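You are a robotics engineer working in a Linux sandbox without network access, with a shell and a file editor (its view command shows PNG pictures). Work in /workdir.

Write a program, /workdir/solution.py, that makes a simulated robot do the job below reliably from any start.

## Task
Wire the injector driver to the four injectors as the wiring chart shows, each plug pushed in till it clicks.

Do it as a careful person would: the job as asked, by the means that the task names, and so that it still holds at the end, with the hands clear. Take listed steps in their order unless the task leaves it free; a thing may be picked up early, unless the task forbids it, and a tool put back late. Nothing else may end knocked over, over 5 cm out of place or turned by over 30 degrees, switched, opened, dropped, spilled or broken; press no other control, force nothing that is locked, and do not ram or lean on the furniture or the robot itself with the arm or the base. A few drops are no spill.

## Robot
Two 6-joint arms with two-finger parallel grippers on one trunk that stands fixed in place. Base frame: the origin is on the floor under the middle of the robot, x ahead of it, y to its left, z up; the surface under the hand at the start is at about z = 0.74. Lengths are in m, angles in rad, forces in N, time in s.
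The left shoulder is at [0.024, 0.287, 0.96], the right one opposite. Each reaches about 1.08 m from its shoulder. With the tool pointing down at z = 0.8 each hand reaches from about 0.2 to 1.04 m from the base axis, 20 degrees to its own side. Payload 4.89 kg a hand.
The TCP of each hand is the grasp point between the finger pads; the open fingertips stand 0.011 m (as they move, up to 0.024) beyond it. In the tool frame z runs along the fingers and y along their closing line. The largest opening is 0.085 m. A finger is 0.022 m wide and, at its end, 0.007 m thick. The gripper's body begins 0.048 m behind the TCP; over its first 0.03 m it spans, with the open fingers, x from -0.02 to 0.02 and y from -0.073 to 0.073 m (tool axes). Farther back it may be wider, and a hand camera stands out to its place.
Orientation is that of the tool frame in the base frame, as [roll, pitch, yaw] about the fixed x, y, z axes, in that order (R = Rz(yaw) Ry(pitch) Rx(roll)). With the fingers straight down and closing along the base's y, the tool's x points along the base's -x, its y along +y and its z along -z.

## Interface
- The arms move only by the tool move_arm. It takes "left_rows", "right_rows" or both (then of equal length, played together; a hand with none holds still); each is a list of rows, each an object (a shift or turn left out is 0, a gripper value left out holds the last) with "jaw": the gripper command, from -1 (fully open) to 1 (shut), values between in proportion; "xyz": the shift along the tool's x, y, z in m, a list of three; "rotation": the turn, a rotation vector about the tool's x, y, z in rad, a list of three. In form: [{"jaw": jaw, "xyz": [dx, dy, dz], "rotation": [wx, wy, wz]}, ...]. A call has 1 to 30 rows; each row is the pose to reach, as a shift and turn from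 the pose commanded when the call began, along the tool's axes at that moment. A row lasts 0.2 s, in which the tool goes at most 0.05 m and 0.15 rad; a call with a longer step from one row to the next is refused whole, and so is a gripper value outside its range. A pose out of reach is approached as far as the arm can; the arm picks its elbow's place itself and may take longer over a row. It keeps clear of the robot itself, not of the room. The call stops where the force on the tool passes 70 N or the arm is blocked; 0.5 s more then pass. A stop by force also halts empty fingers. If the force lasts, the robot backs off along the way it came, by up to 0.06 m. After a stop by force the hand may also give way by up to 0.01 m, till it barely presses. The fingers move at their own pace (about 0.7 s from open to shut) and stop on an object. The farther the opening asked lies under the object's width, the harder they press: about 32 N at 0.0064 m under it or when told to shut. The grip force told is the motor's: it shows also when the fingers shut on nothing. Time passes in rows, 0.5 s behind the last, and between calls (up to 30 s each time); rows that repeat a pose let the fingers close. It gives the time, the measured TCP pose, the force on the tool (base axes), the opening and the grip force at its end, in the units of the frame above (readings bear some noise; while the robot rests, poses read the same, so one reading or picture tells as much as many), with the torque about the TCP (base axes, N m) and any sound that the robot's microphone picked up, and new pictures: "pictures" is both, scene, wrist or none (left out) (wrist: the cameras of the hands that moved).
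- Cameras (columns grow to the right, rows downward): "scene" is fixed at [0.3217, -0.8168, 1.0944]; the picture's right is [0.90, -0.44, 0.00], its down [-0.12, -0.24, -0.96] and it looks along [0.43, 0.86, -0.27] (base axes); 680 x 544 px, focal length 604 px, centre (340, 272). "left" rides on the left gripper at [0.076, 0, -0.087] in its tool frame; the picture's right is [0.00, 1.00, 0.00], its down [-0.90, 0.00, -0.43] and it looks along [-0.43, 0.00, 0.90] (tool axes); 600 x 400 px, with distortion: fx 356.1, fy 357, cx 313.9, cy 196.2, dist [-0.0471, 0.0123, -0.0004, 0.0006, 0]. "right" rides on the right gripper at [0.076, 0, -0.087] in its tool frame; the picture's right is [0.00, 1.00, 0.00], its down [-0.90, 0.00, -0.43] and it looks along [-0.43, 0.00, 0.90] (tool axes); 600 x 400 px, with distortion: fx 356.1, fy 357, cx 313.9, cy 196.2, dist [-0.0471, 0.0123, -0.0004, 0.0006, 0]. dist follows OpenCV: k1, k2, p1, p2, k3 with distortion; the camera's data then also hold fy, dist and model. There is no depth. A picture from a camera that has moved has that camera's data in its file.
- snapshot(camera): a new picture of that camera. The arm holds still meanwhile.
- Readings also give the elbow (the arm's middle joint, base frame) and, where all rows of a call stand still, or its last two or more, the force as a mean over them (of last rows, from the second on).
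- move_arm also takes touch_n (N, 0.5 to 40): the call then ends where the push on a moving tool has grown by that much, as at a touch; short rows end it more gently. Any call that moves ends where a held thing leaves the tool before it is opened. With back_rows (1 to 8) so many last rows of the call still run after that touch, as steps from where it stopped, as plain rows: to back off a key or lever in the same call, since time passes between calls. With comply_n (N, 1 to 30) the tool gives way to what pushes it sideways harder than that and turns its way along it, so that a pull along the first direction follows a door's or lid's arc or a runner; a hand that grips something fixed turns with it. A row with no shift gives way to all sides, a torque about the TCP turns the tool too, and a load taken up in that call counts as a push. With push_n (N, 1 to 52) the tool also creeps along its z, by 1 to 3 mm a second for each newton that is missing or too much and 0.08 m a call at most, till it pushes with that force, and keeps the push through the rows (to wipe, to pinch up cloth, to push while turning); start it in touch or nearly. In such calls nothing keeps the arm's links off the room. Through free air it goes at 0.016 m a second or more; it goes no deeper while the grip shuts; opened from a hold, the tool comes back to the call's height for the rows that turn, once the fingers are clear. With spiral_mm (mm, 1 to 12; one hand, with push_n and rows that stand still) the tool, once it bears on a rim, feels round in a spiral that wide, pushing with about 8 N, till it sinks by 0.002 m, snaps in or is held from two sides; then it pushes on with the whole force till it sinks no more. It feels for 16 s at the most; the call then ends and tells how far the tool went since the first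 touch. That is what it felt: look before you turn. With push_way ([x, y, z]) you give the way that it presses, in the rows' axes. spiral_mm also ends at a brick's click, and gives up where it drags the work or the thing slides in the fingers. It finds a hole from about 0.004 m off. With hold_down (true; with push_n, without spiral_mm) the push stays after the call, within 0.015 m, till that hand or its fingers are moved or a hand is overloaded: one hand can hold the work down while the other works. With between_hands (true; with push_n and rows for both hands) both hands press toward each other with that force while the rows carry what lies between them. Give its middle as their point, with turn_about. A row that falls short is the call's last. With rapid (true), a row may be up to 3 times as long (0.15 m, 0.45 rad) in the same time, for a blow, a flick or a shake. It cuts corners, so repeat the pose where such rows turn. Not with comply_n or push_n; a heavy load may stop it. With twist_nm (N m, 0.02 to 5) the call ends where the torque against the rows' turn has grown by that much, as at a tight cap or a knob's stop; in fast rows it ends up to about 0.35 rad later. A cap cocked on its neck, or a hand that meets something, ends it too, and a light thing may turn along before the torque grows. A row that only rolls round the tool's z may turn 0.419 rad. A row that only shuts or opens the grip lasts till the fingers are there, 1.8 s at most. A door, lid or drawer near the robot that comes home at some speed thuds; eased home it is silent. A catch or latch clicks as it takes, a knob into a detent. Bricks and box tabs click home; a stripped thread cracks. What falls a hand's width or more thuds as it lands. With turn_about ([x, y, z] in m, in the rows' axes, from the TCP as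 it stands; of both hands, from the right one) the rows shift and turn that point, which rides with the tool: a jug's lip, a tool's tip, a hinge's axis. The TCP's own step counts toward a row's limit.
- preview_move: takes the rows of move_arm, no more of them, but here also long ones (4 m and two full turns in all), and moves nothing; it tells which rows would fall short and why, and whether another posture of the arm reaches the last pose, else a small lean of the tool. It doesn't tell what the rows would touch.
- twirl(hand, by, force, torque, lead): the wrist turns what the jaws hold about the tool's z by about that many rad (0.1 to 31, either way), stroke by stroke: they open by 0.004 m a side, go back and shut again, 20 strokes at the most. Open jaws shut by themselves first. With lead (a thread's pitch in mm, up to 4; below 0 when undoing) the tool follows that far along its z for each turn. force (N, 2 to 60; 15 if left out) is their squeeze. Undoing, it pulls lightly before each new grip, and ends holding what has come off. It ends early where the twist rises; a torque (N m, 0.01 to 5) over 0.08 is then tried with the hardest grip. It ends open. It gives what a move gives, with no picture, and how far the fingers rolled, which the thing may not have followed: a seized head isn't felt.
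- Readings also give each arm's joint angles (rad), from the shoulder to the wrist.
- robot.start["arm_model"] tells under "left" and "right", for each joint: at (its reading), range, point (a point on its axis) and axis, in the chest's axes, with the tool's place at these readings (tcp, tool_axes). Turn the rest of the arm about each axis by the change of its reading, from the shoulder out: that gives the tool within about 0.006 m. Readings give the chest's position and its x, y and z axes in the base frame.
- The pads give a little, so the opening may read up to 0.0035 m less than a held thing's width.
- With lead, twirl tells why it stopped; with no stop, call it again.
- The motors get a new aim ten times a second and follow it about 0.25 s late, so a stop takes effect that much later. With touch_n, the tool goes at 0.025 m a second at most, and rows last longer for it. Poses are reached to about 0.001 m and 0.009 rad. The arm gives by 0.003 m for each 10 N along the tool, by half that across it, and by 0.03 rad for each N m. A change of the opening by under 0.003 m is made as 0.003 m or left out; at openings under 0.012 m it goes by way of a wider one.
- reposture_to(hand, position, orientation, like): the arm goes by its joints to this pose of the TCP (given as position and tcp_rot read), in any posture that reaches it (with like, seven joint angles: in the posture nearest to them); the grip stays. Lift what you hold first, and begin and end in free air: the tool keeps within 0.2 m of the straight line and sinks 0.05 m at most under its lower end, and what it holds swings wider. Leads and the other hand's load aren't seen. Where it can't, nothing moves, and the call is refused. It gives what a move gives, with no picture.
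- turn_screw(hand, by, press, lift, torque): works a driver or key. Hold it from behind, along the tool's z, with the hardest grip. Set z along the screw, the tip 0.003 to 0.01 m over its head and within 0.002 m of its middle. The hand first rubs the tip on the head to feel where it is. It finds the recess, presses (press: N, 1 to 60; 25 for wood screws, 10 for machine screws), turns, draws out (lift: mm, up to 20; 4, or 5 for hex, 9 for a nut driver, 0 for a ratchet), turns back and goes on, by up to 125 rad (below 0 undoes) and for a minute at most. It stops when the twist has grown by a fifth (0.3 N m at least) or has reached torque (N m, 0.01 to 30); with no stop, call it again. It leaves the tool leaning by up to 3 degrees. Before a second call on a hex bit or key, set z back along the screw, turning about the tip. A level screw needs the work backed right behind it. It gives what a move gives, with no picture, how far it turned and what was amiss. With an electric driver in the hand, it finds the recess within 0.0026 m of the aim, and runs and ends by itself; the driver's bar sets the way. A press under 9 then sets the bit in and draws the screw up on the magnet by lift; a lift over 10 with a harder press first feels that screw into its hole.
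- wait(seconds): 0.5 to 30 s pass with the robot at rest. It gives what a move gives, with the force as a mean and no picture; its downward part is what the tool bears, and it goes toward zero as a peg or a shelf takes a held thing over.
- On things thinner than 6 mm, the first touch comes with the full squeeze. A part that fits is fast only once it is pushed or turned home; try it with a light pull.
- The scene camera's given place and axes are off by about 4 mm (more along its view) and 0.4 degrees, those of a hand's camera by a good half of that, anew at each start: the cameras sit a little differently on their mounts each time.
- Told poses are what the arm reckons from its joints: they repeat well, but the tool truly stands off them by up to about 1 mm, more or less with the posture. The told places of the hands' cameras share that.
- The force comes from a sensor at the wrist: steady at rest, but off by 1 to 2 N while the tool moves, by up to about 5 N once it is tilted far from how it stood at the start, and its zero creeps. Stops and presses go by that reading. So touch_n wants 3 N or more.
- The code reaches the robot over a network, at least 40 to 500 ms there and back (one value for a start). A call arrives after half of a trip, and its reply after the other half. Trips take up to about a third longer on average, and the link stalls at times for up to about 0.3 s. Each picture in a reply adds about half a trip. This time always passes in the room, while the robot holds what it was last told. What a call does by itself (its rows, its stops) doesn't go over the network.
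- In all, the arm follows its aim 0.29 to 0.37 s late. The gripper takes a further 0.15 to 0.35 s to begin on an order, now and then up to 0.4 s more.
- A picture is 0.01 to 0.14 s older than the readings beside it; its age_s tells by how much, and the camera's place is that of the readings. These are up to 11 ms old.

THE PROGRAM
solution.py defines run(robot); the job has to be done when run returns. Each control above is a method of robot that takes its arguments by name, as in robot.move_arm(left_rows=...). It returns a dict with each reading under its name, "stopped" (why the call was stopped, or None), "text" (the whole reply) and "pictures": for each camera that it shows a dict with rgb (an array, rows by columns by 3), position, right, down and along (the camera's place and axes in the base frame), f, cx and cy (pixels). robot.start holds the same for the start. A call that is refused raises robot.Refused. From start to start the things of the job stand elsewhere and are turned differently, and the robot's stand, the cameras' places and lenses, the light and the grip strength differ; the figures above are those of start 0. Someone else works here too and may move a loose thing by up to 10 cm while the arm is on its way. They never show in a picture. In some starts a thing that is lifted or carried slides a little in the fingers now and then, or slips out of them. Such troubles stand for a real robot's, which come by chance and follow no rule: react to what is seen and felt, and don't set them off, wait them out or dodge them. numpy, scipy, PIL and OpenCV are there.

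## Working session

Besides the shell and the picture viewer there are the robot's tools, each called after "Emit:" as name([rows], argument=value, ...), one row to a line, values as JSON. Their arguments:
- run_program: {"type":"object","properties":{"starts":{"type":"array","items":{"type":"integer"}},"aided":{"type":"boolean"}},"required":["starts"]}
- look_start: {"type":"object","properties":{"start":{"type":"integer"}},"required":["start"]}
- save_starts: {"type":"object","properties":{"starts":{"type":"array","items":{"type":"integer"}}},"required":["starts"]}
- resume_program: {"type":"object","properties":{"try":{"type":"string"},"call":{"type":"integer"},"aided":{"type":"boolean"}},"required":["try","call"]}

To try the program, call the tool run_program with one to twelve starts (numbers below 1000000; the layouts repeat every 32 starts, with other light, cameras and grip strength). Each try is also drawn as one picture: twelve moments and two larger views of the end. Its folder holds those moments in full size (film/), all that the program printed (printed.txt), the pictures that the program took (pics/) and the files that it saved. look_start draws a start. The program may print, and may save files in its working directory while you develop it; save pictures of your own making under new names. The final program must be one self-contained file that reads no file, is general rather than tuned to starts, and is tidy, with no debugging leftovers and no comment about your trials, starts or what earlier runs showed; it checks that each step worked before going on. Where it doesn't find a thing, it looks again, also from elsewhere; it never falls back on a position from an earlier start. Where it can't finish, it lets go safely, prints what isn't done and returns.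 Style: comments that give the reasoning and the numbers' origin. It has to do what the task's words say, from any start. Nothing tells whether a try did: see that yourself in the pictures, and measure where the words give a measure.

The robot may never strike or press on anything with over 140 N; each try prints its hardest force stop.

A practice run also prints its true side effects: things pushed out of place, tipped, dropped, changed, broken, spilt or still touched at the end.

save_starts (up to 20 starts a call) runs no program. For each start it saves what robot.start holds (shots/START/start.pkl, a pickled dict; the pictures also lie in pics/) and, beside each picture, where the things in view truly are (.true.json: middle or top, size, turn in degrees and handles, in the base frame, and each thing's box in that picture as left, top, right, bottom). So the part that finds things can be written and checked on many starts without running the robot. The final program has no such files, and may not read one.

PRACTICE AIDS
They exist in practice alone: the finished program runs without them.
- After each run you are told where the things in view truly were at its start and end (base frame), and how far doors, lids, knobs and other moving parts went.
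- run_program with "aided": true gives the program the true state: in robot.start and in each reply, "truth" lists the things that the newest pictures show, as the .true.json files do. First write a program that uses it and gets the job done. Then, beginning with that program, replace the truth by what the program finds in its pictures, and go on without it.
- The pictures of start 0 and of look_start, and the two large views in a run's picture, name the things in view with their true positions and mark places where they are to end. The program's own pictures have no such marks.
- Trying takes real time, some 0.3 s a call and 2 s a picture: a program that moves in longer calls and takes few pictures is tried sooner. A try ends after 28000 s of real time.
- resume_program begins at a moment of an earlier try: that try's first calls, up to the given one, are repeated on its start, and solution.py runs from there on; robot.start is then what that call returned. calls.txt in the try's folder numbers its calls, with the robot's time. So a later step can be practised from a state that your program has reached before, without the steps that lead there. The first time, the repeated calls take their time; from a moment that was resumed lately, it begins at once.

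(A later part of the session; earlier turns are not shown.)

```bash
cd /workdir && sed -n 900,1260p solution.py
```

```text
        return self.site.boxes + self.site.plug_boxes(self.progress.plugged | set(itertools.product(wired, KINDS)))

    def has_room(self, plug, pose, wired=()):
        """Whether the hand could take the plug in this pose, and roll it over if need be. Beyond
        these headings the wrist would run out of turn, or the camera would face the fixtures."""
        heading = wrap(pose.heading - self.site.frame.heading)
        grips = [self.progress.firm_grip(plug)] + ([] if plug.upright else rolling_grips(heading))
        return (-60 * DEG < SIDE[plug.kind] * heading < 140 * DEG
                and all(grip.room(pose, self.fixed_boxes(wired)) > 0.004 for grip in grips))

    def awkward(self, plug, wired):
        """Whether the plug has to be shifted before it can be taken. The less harm a hindrance
        does, the fewer shifts are spent on it."""
        layout, pose = self.layout, plug.pose
        if plug.end in self.progress.balked or not self.has_room(plug, pose, wired):
            return True
        mate = layout.plugs[plug.colour].get(MATE[plug.kind])
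        if mate:
            own, other = (SIDE[plug.kind] * self.site.frame.local(p)[1] for p in (pose.p, mate.pose.p))
            if own - other < HANDS_APART and own < -other:
                return True
        if self.site.outside_bows(pose.p, wired) < 0.025:
            return self.progress.shifted[plug.end] < 4
        later = set(layout.colours) - {plug.colour, *wired}
        boxes, axis = layout.boxes(later), pose(grid([-BODY, 0, BODY], [0], [0]))
        if min(self.progress.firm_grip(plug).room(pose, boxes), clearance(axis, boxes)) < 0.001:
            return self.progress.shifted[plug.end] < 3
        crowded = plug.kind is ROUND and layout.gap(beside(pose), later).min() < 0.002
        return crowded and not self.progress.shifted[plug.end]

    def shifting_grips(self, plug, wired=()):
        """The grips to shift the plug by that have room and let the wrist turn it outward, best
        first. There are none for a plug that points back along its lead: turned the wrong way
        round, it would put a loop in that."""
        outward = SIDE[plug.kind] * np.pi / 2
        askew = wrap(plug.pose.heading - self.site.frame.heading - outward)
        loose = self.layout.boxes(set(self.layout.colours) - {plug.colour, *wired})
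        grips = [grip for grip in SHIFTING_GRIPS
                 if abs(askew) < 150 * DEG and max(abs(outward + grip.yaw), abs(outward + grip.yaw + askew)) < 120 * DEG
                 and grip.room(plug.pose, self.fixed_boxes(wired)) > 0.003 and grip.room(plug.pose, loose) > 0.001]
        missed = [grip for end, grip in self.progress.missed if end == plug.end]
        return sorted(grips, key=lambda grip: (sum(grip.width == other.width for other in missed), grip in missed))

    def free_place(self, plug, wired, around):
        """Where to shift a plug, and at what cost (as a length): not far, clear of the leads
        around it, and so that neither end of its lead will lie under a wired one. Room that is
        missing (30 mm for the fingers) weighs ten times as much as way, or more."""
        site, layout, side, start = self.site, self.layout, SIDE[plug.kind], plug.pose.p
        places = site.frame(grid(np.arange(FRONT, -0.035, 0.01), side * np.arange(0.08, 0.4, 0.015), [PLUG_RADIUS]))
        mate = layout.plugs[plug.colour].get(MATE[plug.kind])
        paths = np.linspace(start, places, 40)
        way = np.linalg.norm(places - start, axis=1)
        cost = way + (way < 0.015) + 20 * (0.03 - layout.gap(places, around)).clip(0)
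        cost += 20 * (0.02 - layout.gap(places - 0.03 * side * site.frame.R[:, 1], around)).clip(0)
        for colour in around:
            # Lifted over a lead that is wired earlier, it would be carried off on that one.
            harmful = colour in wired or self.progress.over[colour, plug.colour] > 1
            crossed = layout.gap(paths, [colour]).min(0) < 0.004
            if mate and plug.kind in layout.plugs[colour]:
                crossed |= sweeps(mate.pose.p, start, places, layout.plugs[colour][plug.kind].pose.p)
            cost += crossed * (1 if harmful else 0.06)
            for other in layout.plugs[colour].values():
                cost += 10 * (0.04 - np.linalg.norm(places - other.pose.p, axis=1)).clip(0)
        ends = [places]
        if mate:        # best of all the lead stays straight and its other end where it is
            span = np.linalg.norm(mate.pose.p - places, axis=1)
            ends.append(places + (mate.pose.p - places) * (LEAD_LENGTH / span).clip(0, 1)[:, None])
            cost += abs(span - span.clip(TAUT, LEAD_LENGTH)) + 10 * (HANDS_APART + 0.05 - span).clip(0)
        elif (plug.colour, MATE[plug.kind]) in self.progress.plugged:
            span = np.linalg.norm(site.seat(plug.colour, MATE[plug.kind]).p - places, axis=1)
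            cost += 50 * (span - TETHER).clip(0)
        for end in ends:
            cost += 10 * (0.04 - np.array([site.outside_bows(place, wired) for place in end])).clip(0)
        for i in cost.argsort():
            pose = level(places[i], site.frame.heading + side * np.pi / 2)
            if self.has_room(plug, pose.moved(0.012 * site.frame.R[:, 0]), wired):
                break
        return cost[i], pose

    def plan(self):
        """The lead to wire next, and the plugs to shift before that, with their new places. Upper
        leads go before those under them; among such orders the one with the least shifting wins."""
        layout, progress = self.layout, self.progress
        awkward, free_place, grips = cache(self.awkward), cache(self.free_place), cache(self.shifting_grips)

        def shut_in(plug, wired):       # a bow hinders the hand the more, the higher it hangs
            return (set(EASY_GRIPS).isdisjoint(grips(plug, frozenset(wired)))
                    or self.site.outside_bows(plug.pose.p, wired) < 0.02 + plug.kind.height / 2)

        def weigh(order):
            cost, shifts = 0, []
            for i, colour in enumerate(order):
                wired, later = frozenset([*progress.wired, *order[:i]]), order[i + 1:]
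                for lower in wired:
                    # Where one lead can't help riding on another, least harm is done if that one
                    # is the very first, which has the shortest way, and the rider follows at once.
                    delay = i - (order.index(lower) if lower in order else -1) + (lower != [*progress.wired, *order][0])
                    cost += 0.25 * delay * min(progress.over[colour, lower], 6)
                if any((colour, kind) in progress.plugged for kind in KINDS):
                    cost += 3 * i
                elif not layout.plugs[colour]:
                    cost += 10 * len(later)
                cost += 2 * max(progress.setbacks[colour] - 3, 0) * len(later)
                for plug in layout.plugs[colour].values():
                    if awkward(plug, wired):
                        # It can wait for its own turn, unless a wired lead would shut it in.
                        due = next(k for k in range(i + 1) if k == i or shut_in(plug, order[:k + 1]))
                        length, place = free_place(plug, wired, frozenset(order[due:]) - {colour})
                        cost += 0.05 + length
                        shifts += [(plug, place)] * (due == 0)
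            return cost, order, shifts

        _, order, shifts = min(map(weigh, itertools.permutations(layout.colours)), key=lambda plan: plan[0])
        return order[0], shifts

    def resting_places(self, colour, held, lying):
        """Where to lay the ends of a lead that are neither plugged nor lying (plugs by kind): clear
        of the other leads, and with little slack, or the lead would bulge over the bench's edge."""
        site, loose = self.site, set(self.layout.colours) - {colour, *self.progress.wired}
        kinds = [kind for kind in KINDS if (colour, kind) not in self.progress.plugged and kind not in lying]

        def poses(middle):
            return {kind: site.frame * level(middle + SIDE[kind] * TAUT / 2 * Y, SIDE[kind] * np.pi / 2)
                    for kind in kinds}

        def merit(middle):
            total = -0.01 * np.linalg.norm(middle[:2] - [FRONT + 0.02, 0])
            for kind, pose in poses(middle).items():
                total += min(0.02, self.layout.gap(beside(pose), loose).min(),
                             site.outside_bows(pose.p, self.progress.wired) - 0.025)
                if len(kinds) == 1:
                    mate, least, most = ((lying[MATE[kind]].pose, LEAD_LENGTH, LEAD_LENGTH + 0.04) if lying
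                                         else (site.seat(colour, MATE[kind]), TETHER - 0.06, TETHER))
                    span = np.linalg.norm(mate.p - pose.p)
                    total -= 5 * abs(span - np.clip(span, least, most))
            return total

        lanes, aside = np.arange(FRONT, -0.11, 0.01), np.linspace(-0.2, 0.2, 21)
        if len(kinds) == 2:     # a hand that pays a lead out can hang it no farther over than the middle
            lanes, aside = lanes[:5], aside / 4 if len(held) == 2 else aside / 10 + 0.2 * SIDE[held[0]]
        return poses(max(grid(lanes, aside, [PLUG_RADIUS]), key=merit))


# ---------------------------------------------------------------- the arms

FULL_OPEN = 0.085


class Arms:
    """Moves the hands to poses in the base frame and keeps their latest readings and pictures."""

    def __init__(self, robot):
        self.robot, self.reply = robot, robot.start
        self.aim = {hand: self.pose(hand) for hand in HANDS}    # rows count from the commanded pose
        self.mount = {hand: NOMINAL_MOUNT for hand in HANDS}
        self.white = {hand: (1, 1, 1) for hand in HANDS}
        self.adrift = set()
        self.heard = ""

    def pose(self, hand):
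        axes = Rotation.from_euler("xyz", self.reply[hand + "_tcp_rot"]).as_matrix()
        return Pose(self.reply[hand + "_position"], axes)

    def force(self, hand):
        return np.array(self.reply.get(hand + "_mean force", self.reply[hand + "_contact_force"]))

    def opening(self, hand):
        return self.reply[hand + "_gripper_width"]

    def look(self, hand):
        picture = self.robot.snapshot(camera=hand)["pictures"][hand]
        return View(picture, self.pose(hand) * self.mount[hand], self.white[hand])

    def move(self, goals, step=0.04, opening=None, rest=0, **options):
        """Take each hand of goals through its pose or its list of poses, in step with the other.
        step is the longest shift in a row, opening (by hand) sets the fingers, and rest is a
        number of still rows at the end. Tells whether the move ran to its end."""
        paths = {hand: [self.aim[hand]] + (goal if isinstance(goal, list) else [goal])
                 for hand, goal in goals.items()}
        poses = {hand: [] for hand in goals}
        for leg in range(1, max(map(len, paths.values()))):
            starts = {hand: path[min(leg, len(path)) - 1] for hand, path in paths.items()}
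            steps = {hand: starts[hand].step_to(path[min(leg, len(path) - 1)]) for hand, path in paths.items()}
            count = 1 + int(max(max(np.linalg.norm(s[:3]) / step, np.linalg.norm(s[3:]) / 0.14)
                                for s in steps.values()))
            for hand in goals:
                poses[hand] += [starts[hand].nudged(steps[hand] * k / count) for k in range(1, count + 1)]
        for hand in goals:
            poses[hand] += poses[hand][-1:] * rest
        while any(poses.values()):
            if not self.play({hand: some[:30] for hand, some in poses.items()}, opening or {}, options):
                return False
            poses = {hand: some[30:] for hand, some in poses.items()}
        return True

    def rows(self, hand, poses):
        steps = [self.aim[hand].step_to(pose) for pose in poses]
        return [{"xyz": step[:3].tolist(), "rotation": step[3:].tolist()} for step in steps]

    def play(self, poses, opening, options):
        rows = {hand + "_rows": self.rows(hand, some) for hand, some in poses.items()}
        for hand, width in opening.items():
            rows[hand + "_rows"][0]["jaw"] = float(np.clip(1 - 2 * width / FULL_OPEN, -1, 1))
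        self.reply = self.robot.move_arm(**rows, **options)
        self.heard += "".join(line for line in self.reply["text"].splitlines() if line.startswith("heard"))
        done = not self.reply["stopped"] and "out of reach" not in self.reply["text"]
        for hand, some in poses.items():
            # After a stop the robot counts its rows from near where it stood. Just where shows
            # at the end of the next move through free air.
            self.aim[hand] = some[-1] if done and hand not in self.adrift else self.pose(hand)
        self.adrift = self.adrift - set(poses) if done else self.adrift | set(poses)
        return done

    def settle(self, goals, within):
        """Go to these poses in free air, and work off what the readings show to be left."""
        for _ in range(4):
            self.move(goals, 0.015, rest=2)
            goals = {hand: goal for hand, goal in goals.items() if abs(self.pose(hand).p - goal.p).max() > within}
            if not goals:
                break
            for hand in goals:      # not all of it, since part of the error is play in the joints
                self.aim[hand] = self.aim[hand].nudged(0.7 * self.aim[hand].step_to(self.pose(hand)))

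    def hold(self, opening):
        """Stand still while the fingers go to these openings."""
        return self.move({hand: self.aim[hand] for hand in opening}, opening=opening, rest=2)

    def reaches(self, hand, poses):
        return "fall short" not in self.robot.preview_move(**{hand + "_rows": self.rows(hand, poses)})["text"]

    def within_reach(self, hand, pose):
        """The pose, or one that looks at the same spot more aslant, which spares the arm's reach."""
        spot = Pose((pose * NOMINAL_MOUNT)(0.25 * Z), pose.R)
        for lean in np.arange(0, 25, 6) * DEG:
            leaning = spot * Pose(R=turn(-lean * Y)) * spot.inverse() * pose
            if self.reaches(hand, [leaning]):
                break
        return leaning

    def look_from(self, goals):
        self.move({hand: self.within_reach(hand, pose) for hand, pose in goals.items()},
                  rest=1, opening=dict.fromkeys(goals, FULL_OPEN))
        return {hand: self.look(hand) for hand in goals}


# ---------------------------------------------------------------- looking

class Setback(Exception):
    """A step didn't work."""


def find_rows(arms):
    """First poses of both rows of sockets, from a sweep of the bench before the robot."""
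    rows = {}
    for ahead, aside in itertools.product((0.5, 0.6, 0.4), (0, -0.15, 0.15)):
        views = arms.look_from({"left": camera_at([ahead, 0.1 + aside, BENCH_GUESS + 0.31], 0, 32 * DEG),
                                "right": camera_at([ahead, -0.22 + aside, BENCH_GUESS + 0.34], 0, 35 * DEG)})
        for kind in KINDS:
            rows[kind] = rows.get(kind) or find_row(views[kind.hand], kind) or find_row(views[MATE[kind].hand], kind)
        if all(rows.values()):
            return rows
    raise Setback("the sockets weren't found")


def calibrate(arms, site):
    """Find each camera's mount and colour cast, with the bare bench behind the fingers."""
    best = dict.fromkeys(HANDS, 0)
    for ahead, aside in ((-0.26, 0.2), (-0.24, 0.33), (-0.3, 0.26)):
        views = arms.look_from({kind.hand: site.viewpoint([ahead, aside * SIDE[kind], 0.3], -10) for kind in KINDS})
        for hand, view in views.items():
            mount, quality = calibrate_mount(view.picture, arms.opening(hand))
            if not best[hand]:
                bench = np.median(np.asarray(view.picture["rgb"])[100:300, 200:420].reshape(-1, 3), 0)
                arms.white[hand] = bench / bench[1] / BENCH_COLOUR
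            if quality > best[hand]:
                arms.mount[hand], best[hand] = mount, quality
        if min(best.values()) > 0.7:
            break


def measure_rows(arms, rough):
    """Exact poses of the rows, each by the hand that will plug it, so that the errors of that
    arm cancel. Steep and flat views together fix how far off the face is."""
    views, rows = [], {}
    for back, up, pitch in ((0.13, 0.17, 15), (0.17, 0.08, 42), (0.15, 0.13, 28), (0.2, 0.07, 48)):
        views.append(arms.look_from({kind.hand: camera_at(row([-back, 0, up]), row.heading, pitch * DEG)
                                     for kind, row in rough.items()}))
        if len(views) > 1:
            for kind in KINDS:
                rows[kind] = rows.get(kind) or refine_row([pair[kind.hand] for pair in views], kind, rough[kind])
            if all(rows.values()):
                return rows
    raise Setback("the sockets couldn't be measured")


def find_wiring(arms, site):
    """Read the chart, which stands behind the sockets."""
    for ahead, aside in itertools.product((-0.08, -0.16, -0.02), (-0.05, -0.2, 0.08)):
        arms.move({"left": site.viewpoint([-0.2, max(0.3, aside + 0.35), 0.36], -10)})
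        wiring = read_chart(arms.look_from({"right": site.viewpoint([ahead, aside, 0.3], 45)})["right"])
        if wiring:
            return wiring
    raise Setback("the chart couldn't be read")


def survey(arms):
    calibrate(arms, Site(find_rows(arms)))
    site = Site(measure_rows(arms, find_rows(arms)))
    site.wiring = find_wiring(arms, site)
    return site


def overview(arms, site, ends):
    """See how these loose ends lie: from two places, and from more as long as one is missing."""
    layout = Layout(site, ends)
    for ahead, aside, pitch in ((-0.12, 0.18, -8), (-0.24, 0.18, -8), (-0.1, 0.36, 5), (-0.24, 0.42, -8),
                                (-0.36, 0.15, 15)):
        if len(layout.views) < 4 or any(map(layout.lacks, layout.colours)):
            goals = {kind.hand: site.viewpoint([ahead, aside * SIDE[kind], 0.36], pitch) for kind in KINDS}
            for view in arms.look_from(goals).values():
                layout.add(view)
    return layout


def find_fallen(arms, site, colour, kind, wired):
    """The plug that a hand has lost (by kind), if it lies on the open bench and points outward."""
    layout = Layout(site, {(colour, kind)})
    for ahead in (-0.28, -0.16):
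        goal = site.viewpoint([ahead, 0.28 * SIDE[kind], 0.36], -8)
        layout.add(arms.look_from({kind.hand: goal})[kind.hand])
    return {kind: plug for plug in layout.plugs[colour].values()
            if site.outside_bows(plug.pose.p, wired) > 0.02
            and SIDE[kind] * plug.pose.R[:, 0] @ site.frame.R[:, 1] > 0.3}


def inspect(arms, site, ends):
    """The plugs among these ends that are seen in their sockets, home or not. As long as one
    isn't plainly home it is looked at from elsewhere, since a lead may hang in front of it."""
    spread = np.array([0.005, 0.001, 0.0005, 0.01, 0.02, 0.02])
    found = {end: [] for end in ends}
    for back, aside, pitch in ((0.1, 0, 5), (0.07, 0.05, 0), (0.15, 0.02, 15)):
        views = arms.look_from({kind.hand: camera_at(row([-back, aside * SIDE[kind], 0.2]), row.heading, pitch * DEG)
                                for kind, row in site.rows.items()})
        for (colour, kind), fits in found.items():
            fits += [fit_plug(views[kind.hand], colour, kind, site.seat(colour, kind, out), spread, (8, 5, 3, 2))
                     for out in (0, 0.006)]
        best = [min(fits, key=lambda plug: plug.misfit) for fits in found.values()]
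        if all(plug.quality > 0.5 and site.is_home(plug) for plug in best):
            break
    return {plug.end: plug for plug in best if plug.quality > 0.4}


# ---------------------------------------------------------------- handling the leads

TRAVEL = 0.2        # height of the TCP over the bench that clears the injectors
SNAG = 5            # a pull on a lead that is above the force sensor's noise, and unplugs nothing

# A socket's mouth takes a nose that is up to 1.5 mm off: where to try, aside and up.
SEARCH = 0.0015 * np.array([(0, 0), (0, 1), (0, -1), (1, 0), (-1, 0), (0, 2), (0, -2)])
```

```bash
cd /workdir && sed -n 1260,1575p solution.py
```

```text
class Handler:
    """The things that the hands do with one lead at a time."""

    def __init__(self, arms, site, progress):
        self.arms, self.site, self.progress = arms, site, progress
        self.held = {}          # by kind: the plug's pose in the tool frame

    def at_travel_height(self, pose):
        return pose.moved(max(self.site.bench + TRAVEL - pose.p[2], 0) * Z)

    def withdraw(self, kinds):
        """Draw the hands back along their fingers, then up and out of each other's way."""
        paths, frame = {}, self.site.frame
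        for kind in kinds:
            clear = self.arms.aim[kind.hand] * Pose(-0.03 * Z)
            x, y, z = frame.local(clear.p)
            path = [clear, Pose(frame([min(x, -0.06), y, TRAVEL]), clear.R)] if z < TRAVEL + 0.02 else []
            paths[kind.hand] = path + [self.site.viewpoint([-0.2, 0.34 * SIDE[kind], 0.36], 0)]
        self.arms.move(paths)

    def make_way(self, kind, place):
        """Take the other hand away from where this one is going to work."""
        aside = max(0.34, HANDS_APART + 0.06 - SIDE[kind] * self.site.frame.local(place)[1])
        self.arms.move({MATE[kind].hand: self.site.viewpoint([-0.22, -aside * SIDE[kind], 0.36], 0)})

    def balk(self, plugs, why):
        """Give up on taking these plugs where they lie."""
        self.progress.balked.update(plug.end for plug in plugs)
        self.progress.failed.update(plug.end for plug in plugs)
        raise Setback(why)

    def sight_lying(self, plug, view):
        """The plug as a closer view shows it. Someone may have moved it since the overview."""
        lying = level([*plug.pose.p[:2], self.site.bench + PLUG_RADIUS], plug.pose.heading)
        plug = fit_lying(view, plug.colour, plug.kind, lying, (8, 4, 2))
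        if plug.quality < 0.45:
            self.progress.failed[plug.end] += 1
            raise Setback("the plug isn't where it was")
        return plug

    def reach(self, plugs, grips):
        """Bring the open fingers round the plugs. Each is sighted again from close above, which
        updates plugs and grips (both by kind)."""
        arms, progress = self.arms, self.progress

        def tools(short=0.0):
            return {kind.hand: grips[kind].tool(plug.pose) * Pose(-short * Z) for kind, plug in plugs.items()}

        for kind, plug in plugs.items():
            if len(plugs) == 1:
                self.make_way(kind, plug.pose.p)
        paths = {hand: [self.at_travel_height(pose), pose] for hand, pose in tools(HOVER).items()}
        far = [plug for kind, plug in plugs.items() if not arms.reaches(kind.hand, paths[kind.hand])]
        if far or not arms.move(paths, 0.03, {kind.hand: grips[kind].opening for kind in plugs}, rest=2):
            self.balk(far or plugs.values(), "the hand can't get over the plug")
        for kind, plug in plugs.items():
            if plug.end in progress.plugged:
                continue
            plugs[kind] = plug = self.sight_lying(plug, arms.look(kind.hand))
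            crowd = leads_at(plug.view, beside(plug.pose), others(plug.colour)).mean()
            if crowd > 0.02 and grips[kind] == progress.firm_grip(plug):
                if kind is SQUARE:      # its flat sides hold in a grip that stays above the other lead
                    grips[kind] = side_grip(kind, grips[kind].pitch, 2 * LEAD_RADIUS + 0.0004)
                elif progress.shifted[plug.end] < 3:
                    self.balk([plug], "another lead lies against the plug")
        arms.settle(tools(0.025), 0.001)
        for hand, goal in tools().items():
            if not arms.move({hand: goal}, touch_n=8):
                arms.move({hand: arms.aim[hand] * Pose(-0.001 * Z)})

    def grasp(self, plugs, grips, slack):
        """Close the fingers on the plugs; depth and width have to be right within slack."""
        arms = self.arms
        self.reach(plugs, grips)
        high = [plug for kind, plug in plugs.items()
                if np.linalg.norm(arms.pose(kind.hand).p - grips[kind].tool(plug.pose).p) > 2.4 * slack]
        if high:
            self.balk(high, "something is in the fingers' way")
        arms.hold({kind.hand: 0 for kind in plugs})
        missed = [plug for kind, plug in plugs.items() if abs(arms.opening(kind.hand) - grips[kind].width) > slack]
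        for plug in missed:     # fingers that have ridden up on it would jam against the bench as they open
            if plug.end not in self.progress.plugged:
                arms.move({plug.kind.hand: arms.pose(plug.kind.hand).moved(0.003 * Z)})
        if missed:
            self.balk(missed, "the fingers didn't close on the plug alone")

    def shift(self, plug, grip, goal, last_grip=None):
        """Move a plug to another place, just high enough to clear the other plugs. It is let go
        3 mm up, so that the opening fingers can't wedge it against the bench."""
        arms, progress, hand = self.arms, self.progress, plug.kind.hand
        progress.shifted[plug.end] += 1
        progress.missed.add((plug.end, grip))
        self.grasp({plug.kind: plug}, {plug.kind: grip}, 0.004)
        progress.missed.remove((plug.end, grip))
        progress.balked.discard(plug.end)
        there = (last_grip or grip).tool(goal)
        arms.move({hand: [pose.moved(3 * PLUG_RADIUS * Z) for pose in (arms.aim[hand], there)]}, touch_n=SNAG + 1)
        if arms.opening(hand) > grip.width / 2:     # if it has slipped out, the next look finds it
            arms.move({hand: arms.aim[hand].moved((there.p[2] + 0.003 - arms.aim[hand].p[2]) * Z)}, touch_n=SNAG)
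        arms.hold({hand: grip.opening})
        self.withdraw([plug.kind])

    def roll_over(self, plug):
        """Give a square plug a quarter turn, unless a look from the side shows its latch on top
        after all; tells which. A latch that isn't on the near face is on the far one or below."""
        heading = wrap(plug.pose.heading - self.site.frame.heading)
        grips = rolling_grips(heading)
        across = level(plug.pose.p, plug.pose.heading + grips[0].yaw)
        self.make_way(SQUARE, plug.pose.p)
        views = self.arms.look_from({SQUARE.hand: camera_at(across([-0.15, 0, 0.18]), across.heading, 15 * DEG)})
        plug = self.sight_lying(plug, views[SQUARE.hand])
        if not plug.upright:
            first, last = grips if plug.shows_latch else grips[::-1]
            self.progress.shifted[plug.end] -= 1
            self.shift(plug, first, plug.pose, last)
        return not plug.upright

    def take(self, plugs):
        """Take the plugs (by kind) in the grip that they are plugged in with."""
        plugs, grips = dict(plugs), {kind: self.progress.firm_grip(plug) for kind, plug in plugs.items()}
        self.grasp(plugs, grips, 0.0015)        # a lead caught with the plug would add three times that
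        for kind, plug in plugs.items():        # the closing pads have centred it and squared it up
            place = self.arms.pose(kind.hand).local(plug.pose.p) * [1, 0, 1]
            self.held[kind] = Pose(place, tool_axes(0, grips[kind].pitch).T)

    def unplug(self, plug):
        """Draw a plug straight out of its socket, and keep hold of it."""
        self.take({plug.kind: plug})
        self.progress.plugged.remove(plug.end)
        self.bring({plug.kind: self.site.seat(*plug.end, NOSE + 0.012)}, 0.003)

    def lost(self, kinds):
        """Those of the held plugs that have left the fingers; they no longer count as held."""
        lost = [kind for kind in kinds if abs(self.arms.opening(kind.hand) - kind.width) > 0.003]
        self.held = {kind: pose for kind, pose in self.held.items() if kind not in lost}
        return lost

    def where(self, kind):
        return self.arms.pose(kind.hand) * self.held[kind]

    def tools_for(self, goals):
        return {kind.hand: pose * self.held[kind].inverse() for kind, pose in goals.items()}

    def bring(self, goals, step=0.025, **options):
        """Move the held plugs to these poses. With touch_n, tells whether they got there."""
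        done = self.arms.move(self.tools_for(goals), step, **options)
        if self.lost(goals):
            raise Setback("a plug slipped out of the fingers")
        if not done and "touch_n" not in options:
            raise Setback("a move was stopped")
        return done

    def lift(self):
        """Lift a whole lead. It is held nearly taut, so that it doesn't sweep the bench, and goes
        out from under the wired leads before it goes up."""
        frame, wired = self.site.frame, self.progress.wired

        def taut(ends, height, span=TAUT):
            middle, way = (ends[ROUND] + ends[SQUARE]) / 2, unit(ends[ROUND] - ends[SQUARE])
            return {kind: frame * level([*(middle + SIDE[kind] * way * span / 2), height],
                                        np.arctan2(*SIDE[kind] * way[::-1])) for kind in KINDS}

        here = {kind: np.minimum(frame.local(self.where(kind).p)[:2], [-0.09, 1]) for kind in KINDS}
        out = {kind: np.array([min(-0.12, self.site.front_of(wired) - 0.04), SIDE[kind]]) for kind in KINDS}
        inward = 0.003 * unit(self.where(SQUARE).p - self.where(ROUND).p)
        self.bring({kind: self.where(kind).moved(0.03 * Z + SIDE[kind] * inward) for kind in KINDS}, 0.015)
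        guard = {"touch_n": SNAG} if self.progress.plugged else {}
        if not all(self.bring(goals, **guard) for goals in (taut(here, 0.07), taut(out, 0.07), taut(out, 0.17))):
            # It is wound round a wired lead. That does no harm once it has slack.
            self.bring(taut({kind: np.array([-0.14, SIDE[kind]]) for kind in KINDS}, 0.17, TAUT - 0.1), 0.015)

    def straighten(self, plugs):
        """Take a lead up and draw its kinks out, in rows so short that the pull stays light."""
        self.take(plugs)
        self.lift()
        self.bring({ROUND: self.where(ROUND) * Pose(0.02 * X)}, 0.001, touch_n=3)

    def carry_both(self, colour):
        """Bring a lead before its injector, over the wired ones; the round end waits aside."""
        frame = self.site.frame
        self.lift()
        aside = frame.local(self.site.socket(colour, SQUARE).p)[1]
        self.bring({SQUARE: frame * level([-0.08, aside, 0.17], 0),
                    ROUND: frame * level([-0.08, aside + HANDS_APART + 0.04, 0.15], 0)})

    def carry_one(self, colour, kind):
        """Lift the loose end of a half wired lead, toward its other end so as not to pull on that."""
        here = self.where(kind)
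        inward = unit((self.site.seat(colour, MATE[kind], 0.1).p - here.p) * [1, 1, 0])
        self.bring({kind: here.moved(0.03 * Z + 0.004 * inward)}, 0.015)
        self.bring({kind: here.moved(max(kind.height + 0.04, 0.12) * Z + 0.02 * inward)})

    def line_up(self, colour, kind, gripped):
        """Sight the held plug and its socket in one picture; gives the plug's pose when home."""
        view, tool = self.arms.look(kind.hand), self.arms.pose(kind.hand)
        spread = np.array([0.004, 0.0003, 0.0015, 0.01, 0.3, 0.01])     # it can slide only along the pads
        plug = fit_plug(view, colour, kind, tool * gripped, spread, (10, 5, 3, 2))
        slide = gripped.step_to(tool.inverse() * plug.pose)
        if plug.quality < 0.38 or np.linalg.norm(slide[:3]) > 0.005:
            raise Setback("a plug has slid in the fingers")
        spread[2] = 0.0004 + 0.1 * abs(slide[4]) ** 3   # if it hasn't tipped, the grip tells its height best
        plug = fit_plug(view, colour, kind, plug.pose, spread, (3, 2), tool * gripped)
        self.held[kind] = tool.inverse() * plug.pose
        nearly_home = self.site.seat(colour, kind, 0.003) * self.held[kind].inverse()   # the hull is drawn full
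        if not clearance(nearly_home(gripper_hull(kind.width)), self.site.boxes):
            raise Setback("a plug has tipped in the fingers")
        socket = self.site.socket(colour, kind)
        pixel, score = match_socket(view, kind, socket, half=0.0065)
        seen = socket.local(view.on_plane(pixel, socket.p, socket.R[:, 0])[0])
        # This steep view tells the socket's height no better than the survey did.
        return self.site.seat(colour, kind) * Pose(seen * [0, 1, 0.5] * (score > 0.9))

    def push_home(self, kind, seat):
        """Push the plug in till it clicks, and try it with a light pull; tells whether it holds.
        The arm gives 0.3 mm a newton, so each step adds 7 N at most. A plug clicks at 10 to 15 N
        and comes out again at 9 N; one that resists with its nose still out is on the rim."""
        arms, hand = self.arms, kind.hand
        arms.settle(self.tools_for({kind: seat * Pose(-(NOSE + 0.004) * X)}), 0.0007)
        idle, arms.heard = arms.force(hand), ""

        def push_at(ahead):
            """The push, and how far the plug stands out, when the hand aims this far past home."""
            self.bring({kind: seat * Pose(ahead * X)}, 0.003, rest=2)
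            return (idle - arms.force(hand)) @ seat.R[:, 0], -seat.local(self.where(kind).p)[0]

        for ahead in np.arange(-0.007, 0.014, 0.002):
            push, out = push_at(ahead)
            if "snap" in arms.heard or push > (12 if out > 0.0065 else 24):
                break
        if "snap" not in arms.heard:
            return False
        if push < 15:       # it can click a millimetre short of its stop
            _, out = push_at(ahead + 0.002)
        for back in np.arange(0.0003, 0.005, 0.0006):
            push, _ = push_at(-out - back)
            if push < -2:
                return "pop" not in arms.heard
        return False

    def insert(self, colour, kind):
        """Plug a held end in. It is sighted before each try, since a push may slide it in the grip."""
        site, gripped = self.site, self.held[kind]
        self.bring({kind: site.seat(colour, kind, 0.06).moved(0.04 * Z)})      # over the other plugs
        seat = site.seat(colour, kind)
        for aside, up in SEARCH:
            self.bring({kind: seat * Pose(-(NOSE + 0.012) * X)}, 0.01, rest=2)
            seat = self.line_up(colour, kind, gripped) * Pose([0, aside, up])
            if self.push_home(kind, seat):
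                break
        else:
            raise Setback("the plug didn't click")
        self.arms.hold({kind.hand: kind.width + 0.012})
        del self.held[kind]
        self.progress.plugged.add((colour, kind))
        self.withdraw([kind])

    def wire(self, colour, plugs):
        self.take(plugs)
        if len(plugs) == 2:
            self.carry_both(colour)
        else:
            self.carry_one(colour, *plugs)
        for kind in KINDS:
            if kind in plugs:
                self.insert(colour, kind)

    def pay_out(self, kind, down):
        """Raise a lead by one end till it hangs free and clear of the wired ones, and lay it straight
        across the bench. The hand comes down on an arc round the other end, so that the lead is
        drawn and never pushed. High up it tilts toward its own side as far as its reach demands."""
        arc = [TAUT * np.array([np.cos(angle) - 1, 0, 0.94 * np.sin(angle)]) for angle in np.arange(72, 0, -12) * DEG]
        points = [[-0.38, 0.04 * SIDE[kind], HANG + 0.07], [-0.44, 0, HANG + 0.04], *arc]
        for tilt in (0, 0.3, 0.6, 0.9, 1.2):
            way = [Pose(down(point), down.R @ turn(tilt * point[2] / HANG * Y)) * self.held[kind].inverse()
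                   for point in points]
            if self.arms.reaches(kind.hand, way):
                break
        self.make_way(kind, way[1].p)
        if self.arms.move({kind.hand: [self.at_travel_height(self.arms.aim[kind.hand]), way[0]]}, touch_n=SNAG + 2):
            self.arms.move({kind.hand: way[1:]}, 0.02)

    def clear_empty_hands(self):
        self.lost(self.held)
        empty = [kind for kind in KINDS if kind not in self.held]
        if empty:
            self.arms.hold({kind.hand: max(0.028, self.arms.opening(kind.hand) + 0.008) for kind in empty})
            self.withdraw(empty)

    def put_down(self, places):
        """Lay the held lead's ends at these places (by kind), and take the hands away."""
        arms, frame = self.arms, self.site.frame
        for kind in self.held:
            near = 0.04 + frame.local(self.where(kind).p)[0]
            if near > 0:        # straight out of the socket, then up over the other plugs
                out = arms.aim[kind.hand].moved(-near * frame.R[:, 0])
                arms.move({kind.hand: [out, out.moved(frame.R @ [-0.04, 0, 0.05])]}, 0.01)
        if len(self.held) < len(places):
            kind, = self.held
            self.pay_out(kind, places[kind])
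        # A plug that has slid may hang lower than thought, so the last of the way goes by touch.
        down = self.tools_for({kind: places[kind].moved(0.002 * Z) for kind in self.held})
        arms.move({hand: [pose.moved(max(arms.aim[hand].p[2] - pose.p[2], 0.03) * Z), pose.moved(0.025 * Z)]
                   for hand, pose in down.items()}, 0.02)
        for hand, pose in down.items():
            arms.move({hand: pose}, touch_n=SNAG)
        arms.hold(dict.fromkeys(down, 0.028))
        self.withdraw(self.held)
        self.held = {}


# ---------------------------------------------------------------- the job

MOST_STEPS, MOST_SETBACKS, MOST_SHIFTS = 60, 18, 6      # some four times what a tangle takes
MOST_TRIES = 4                                          # at one plug, before its other end is used instead
```

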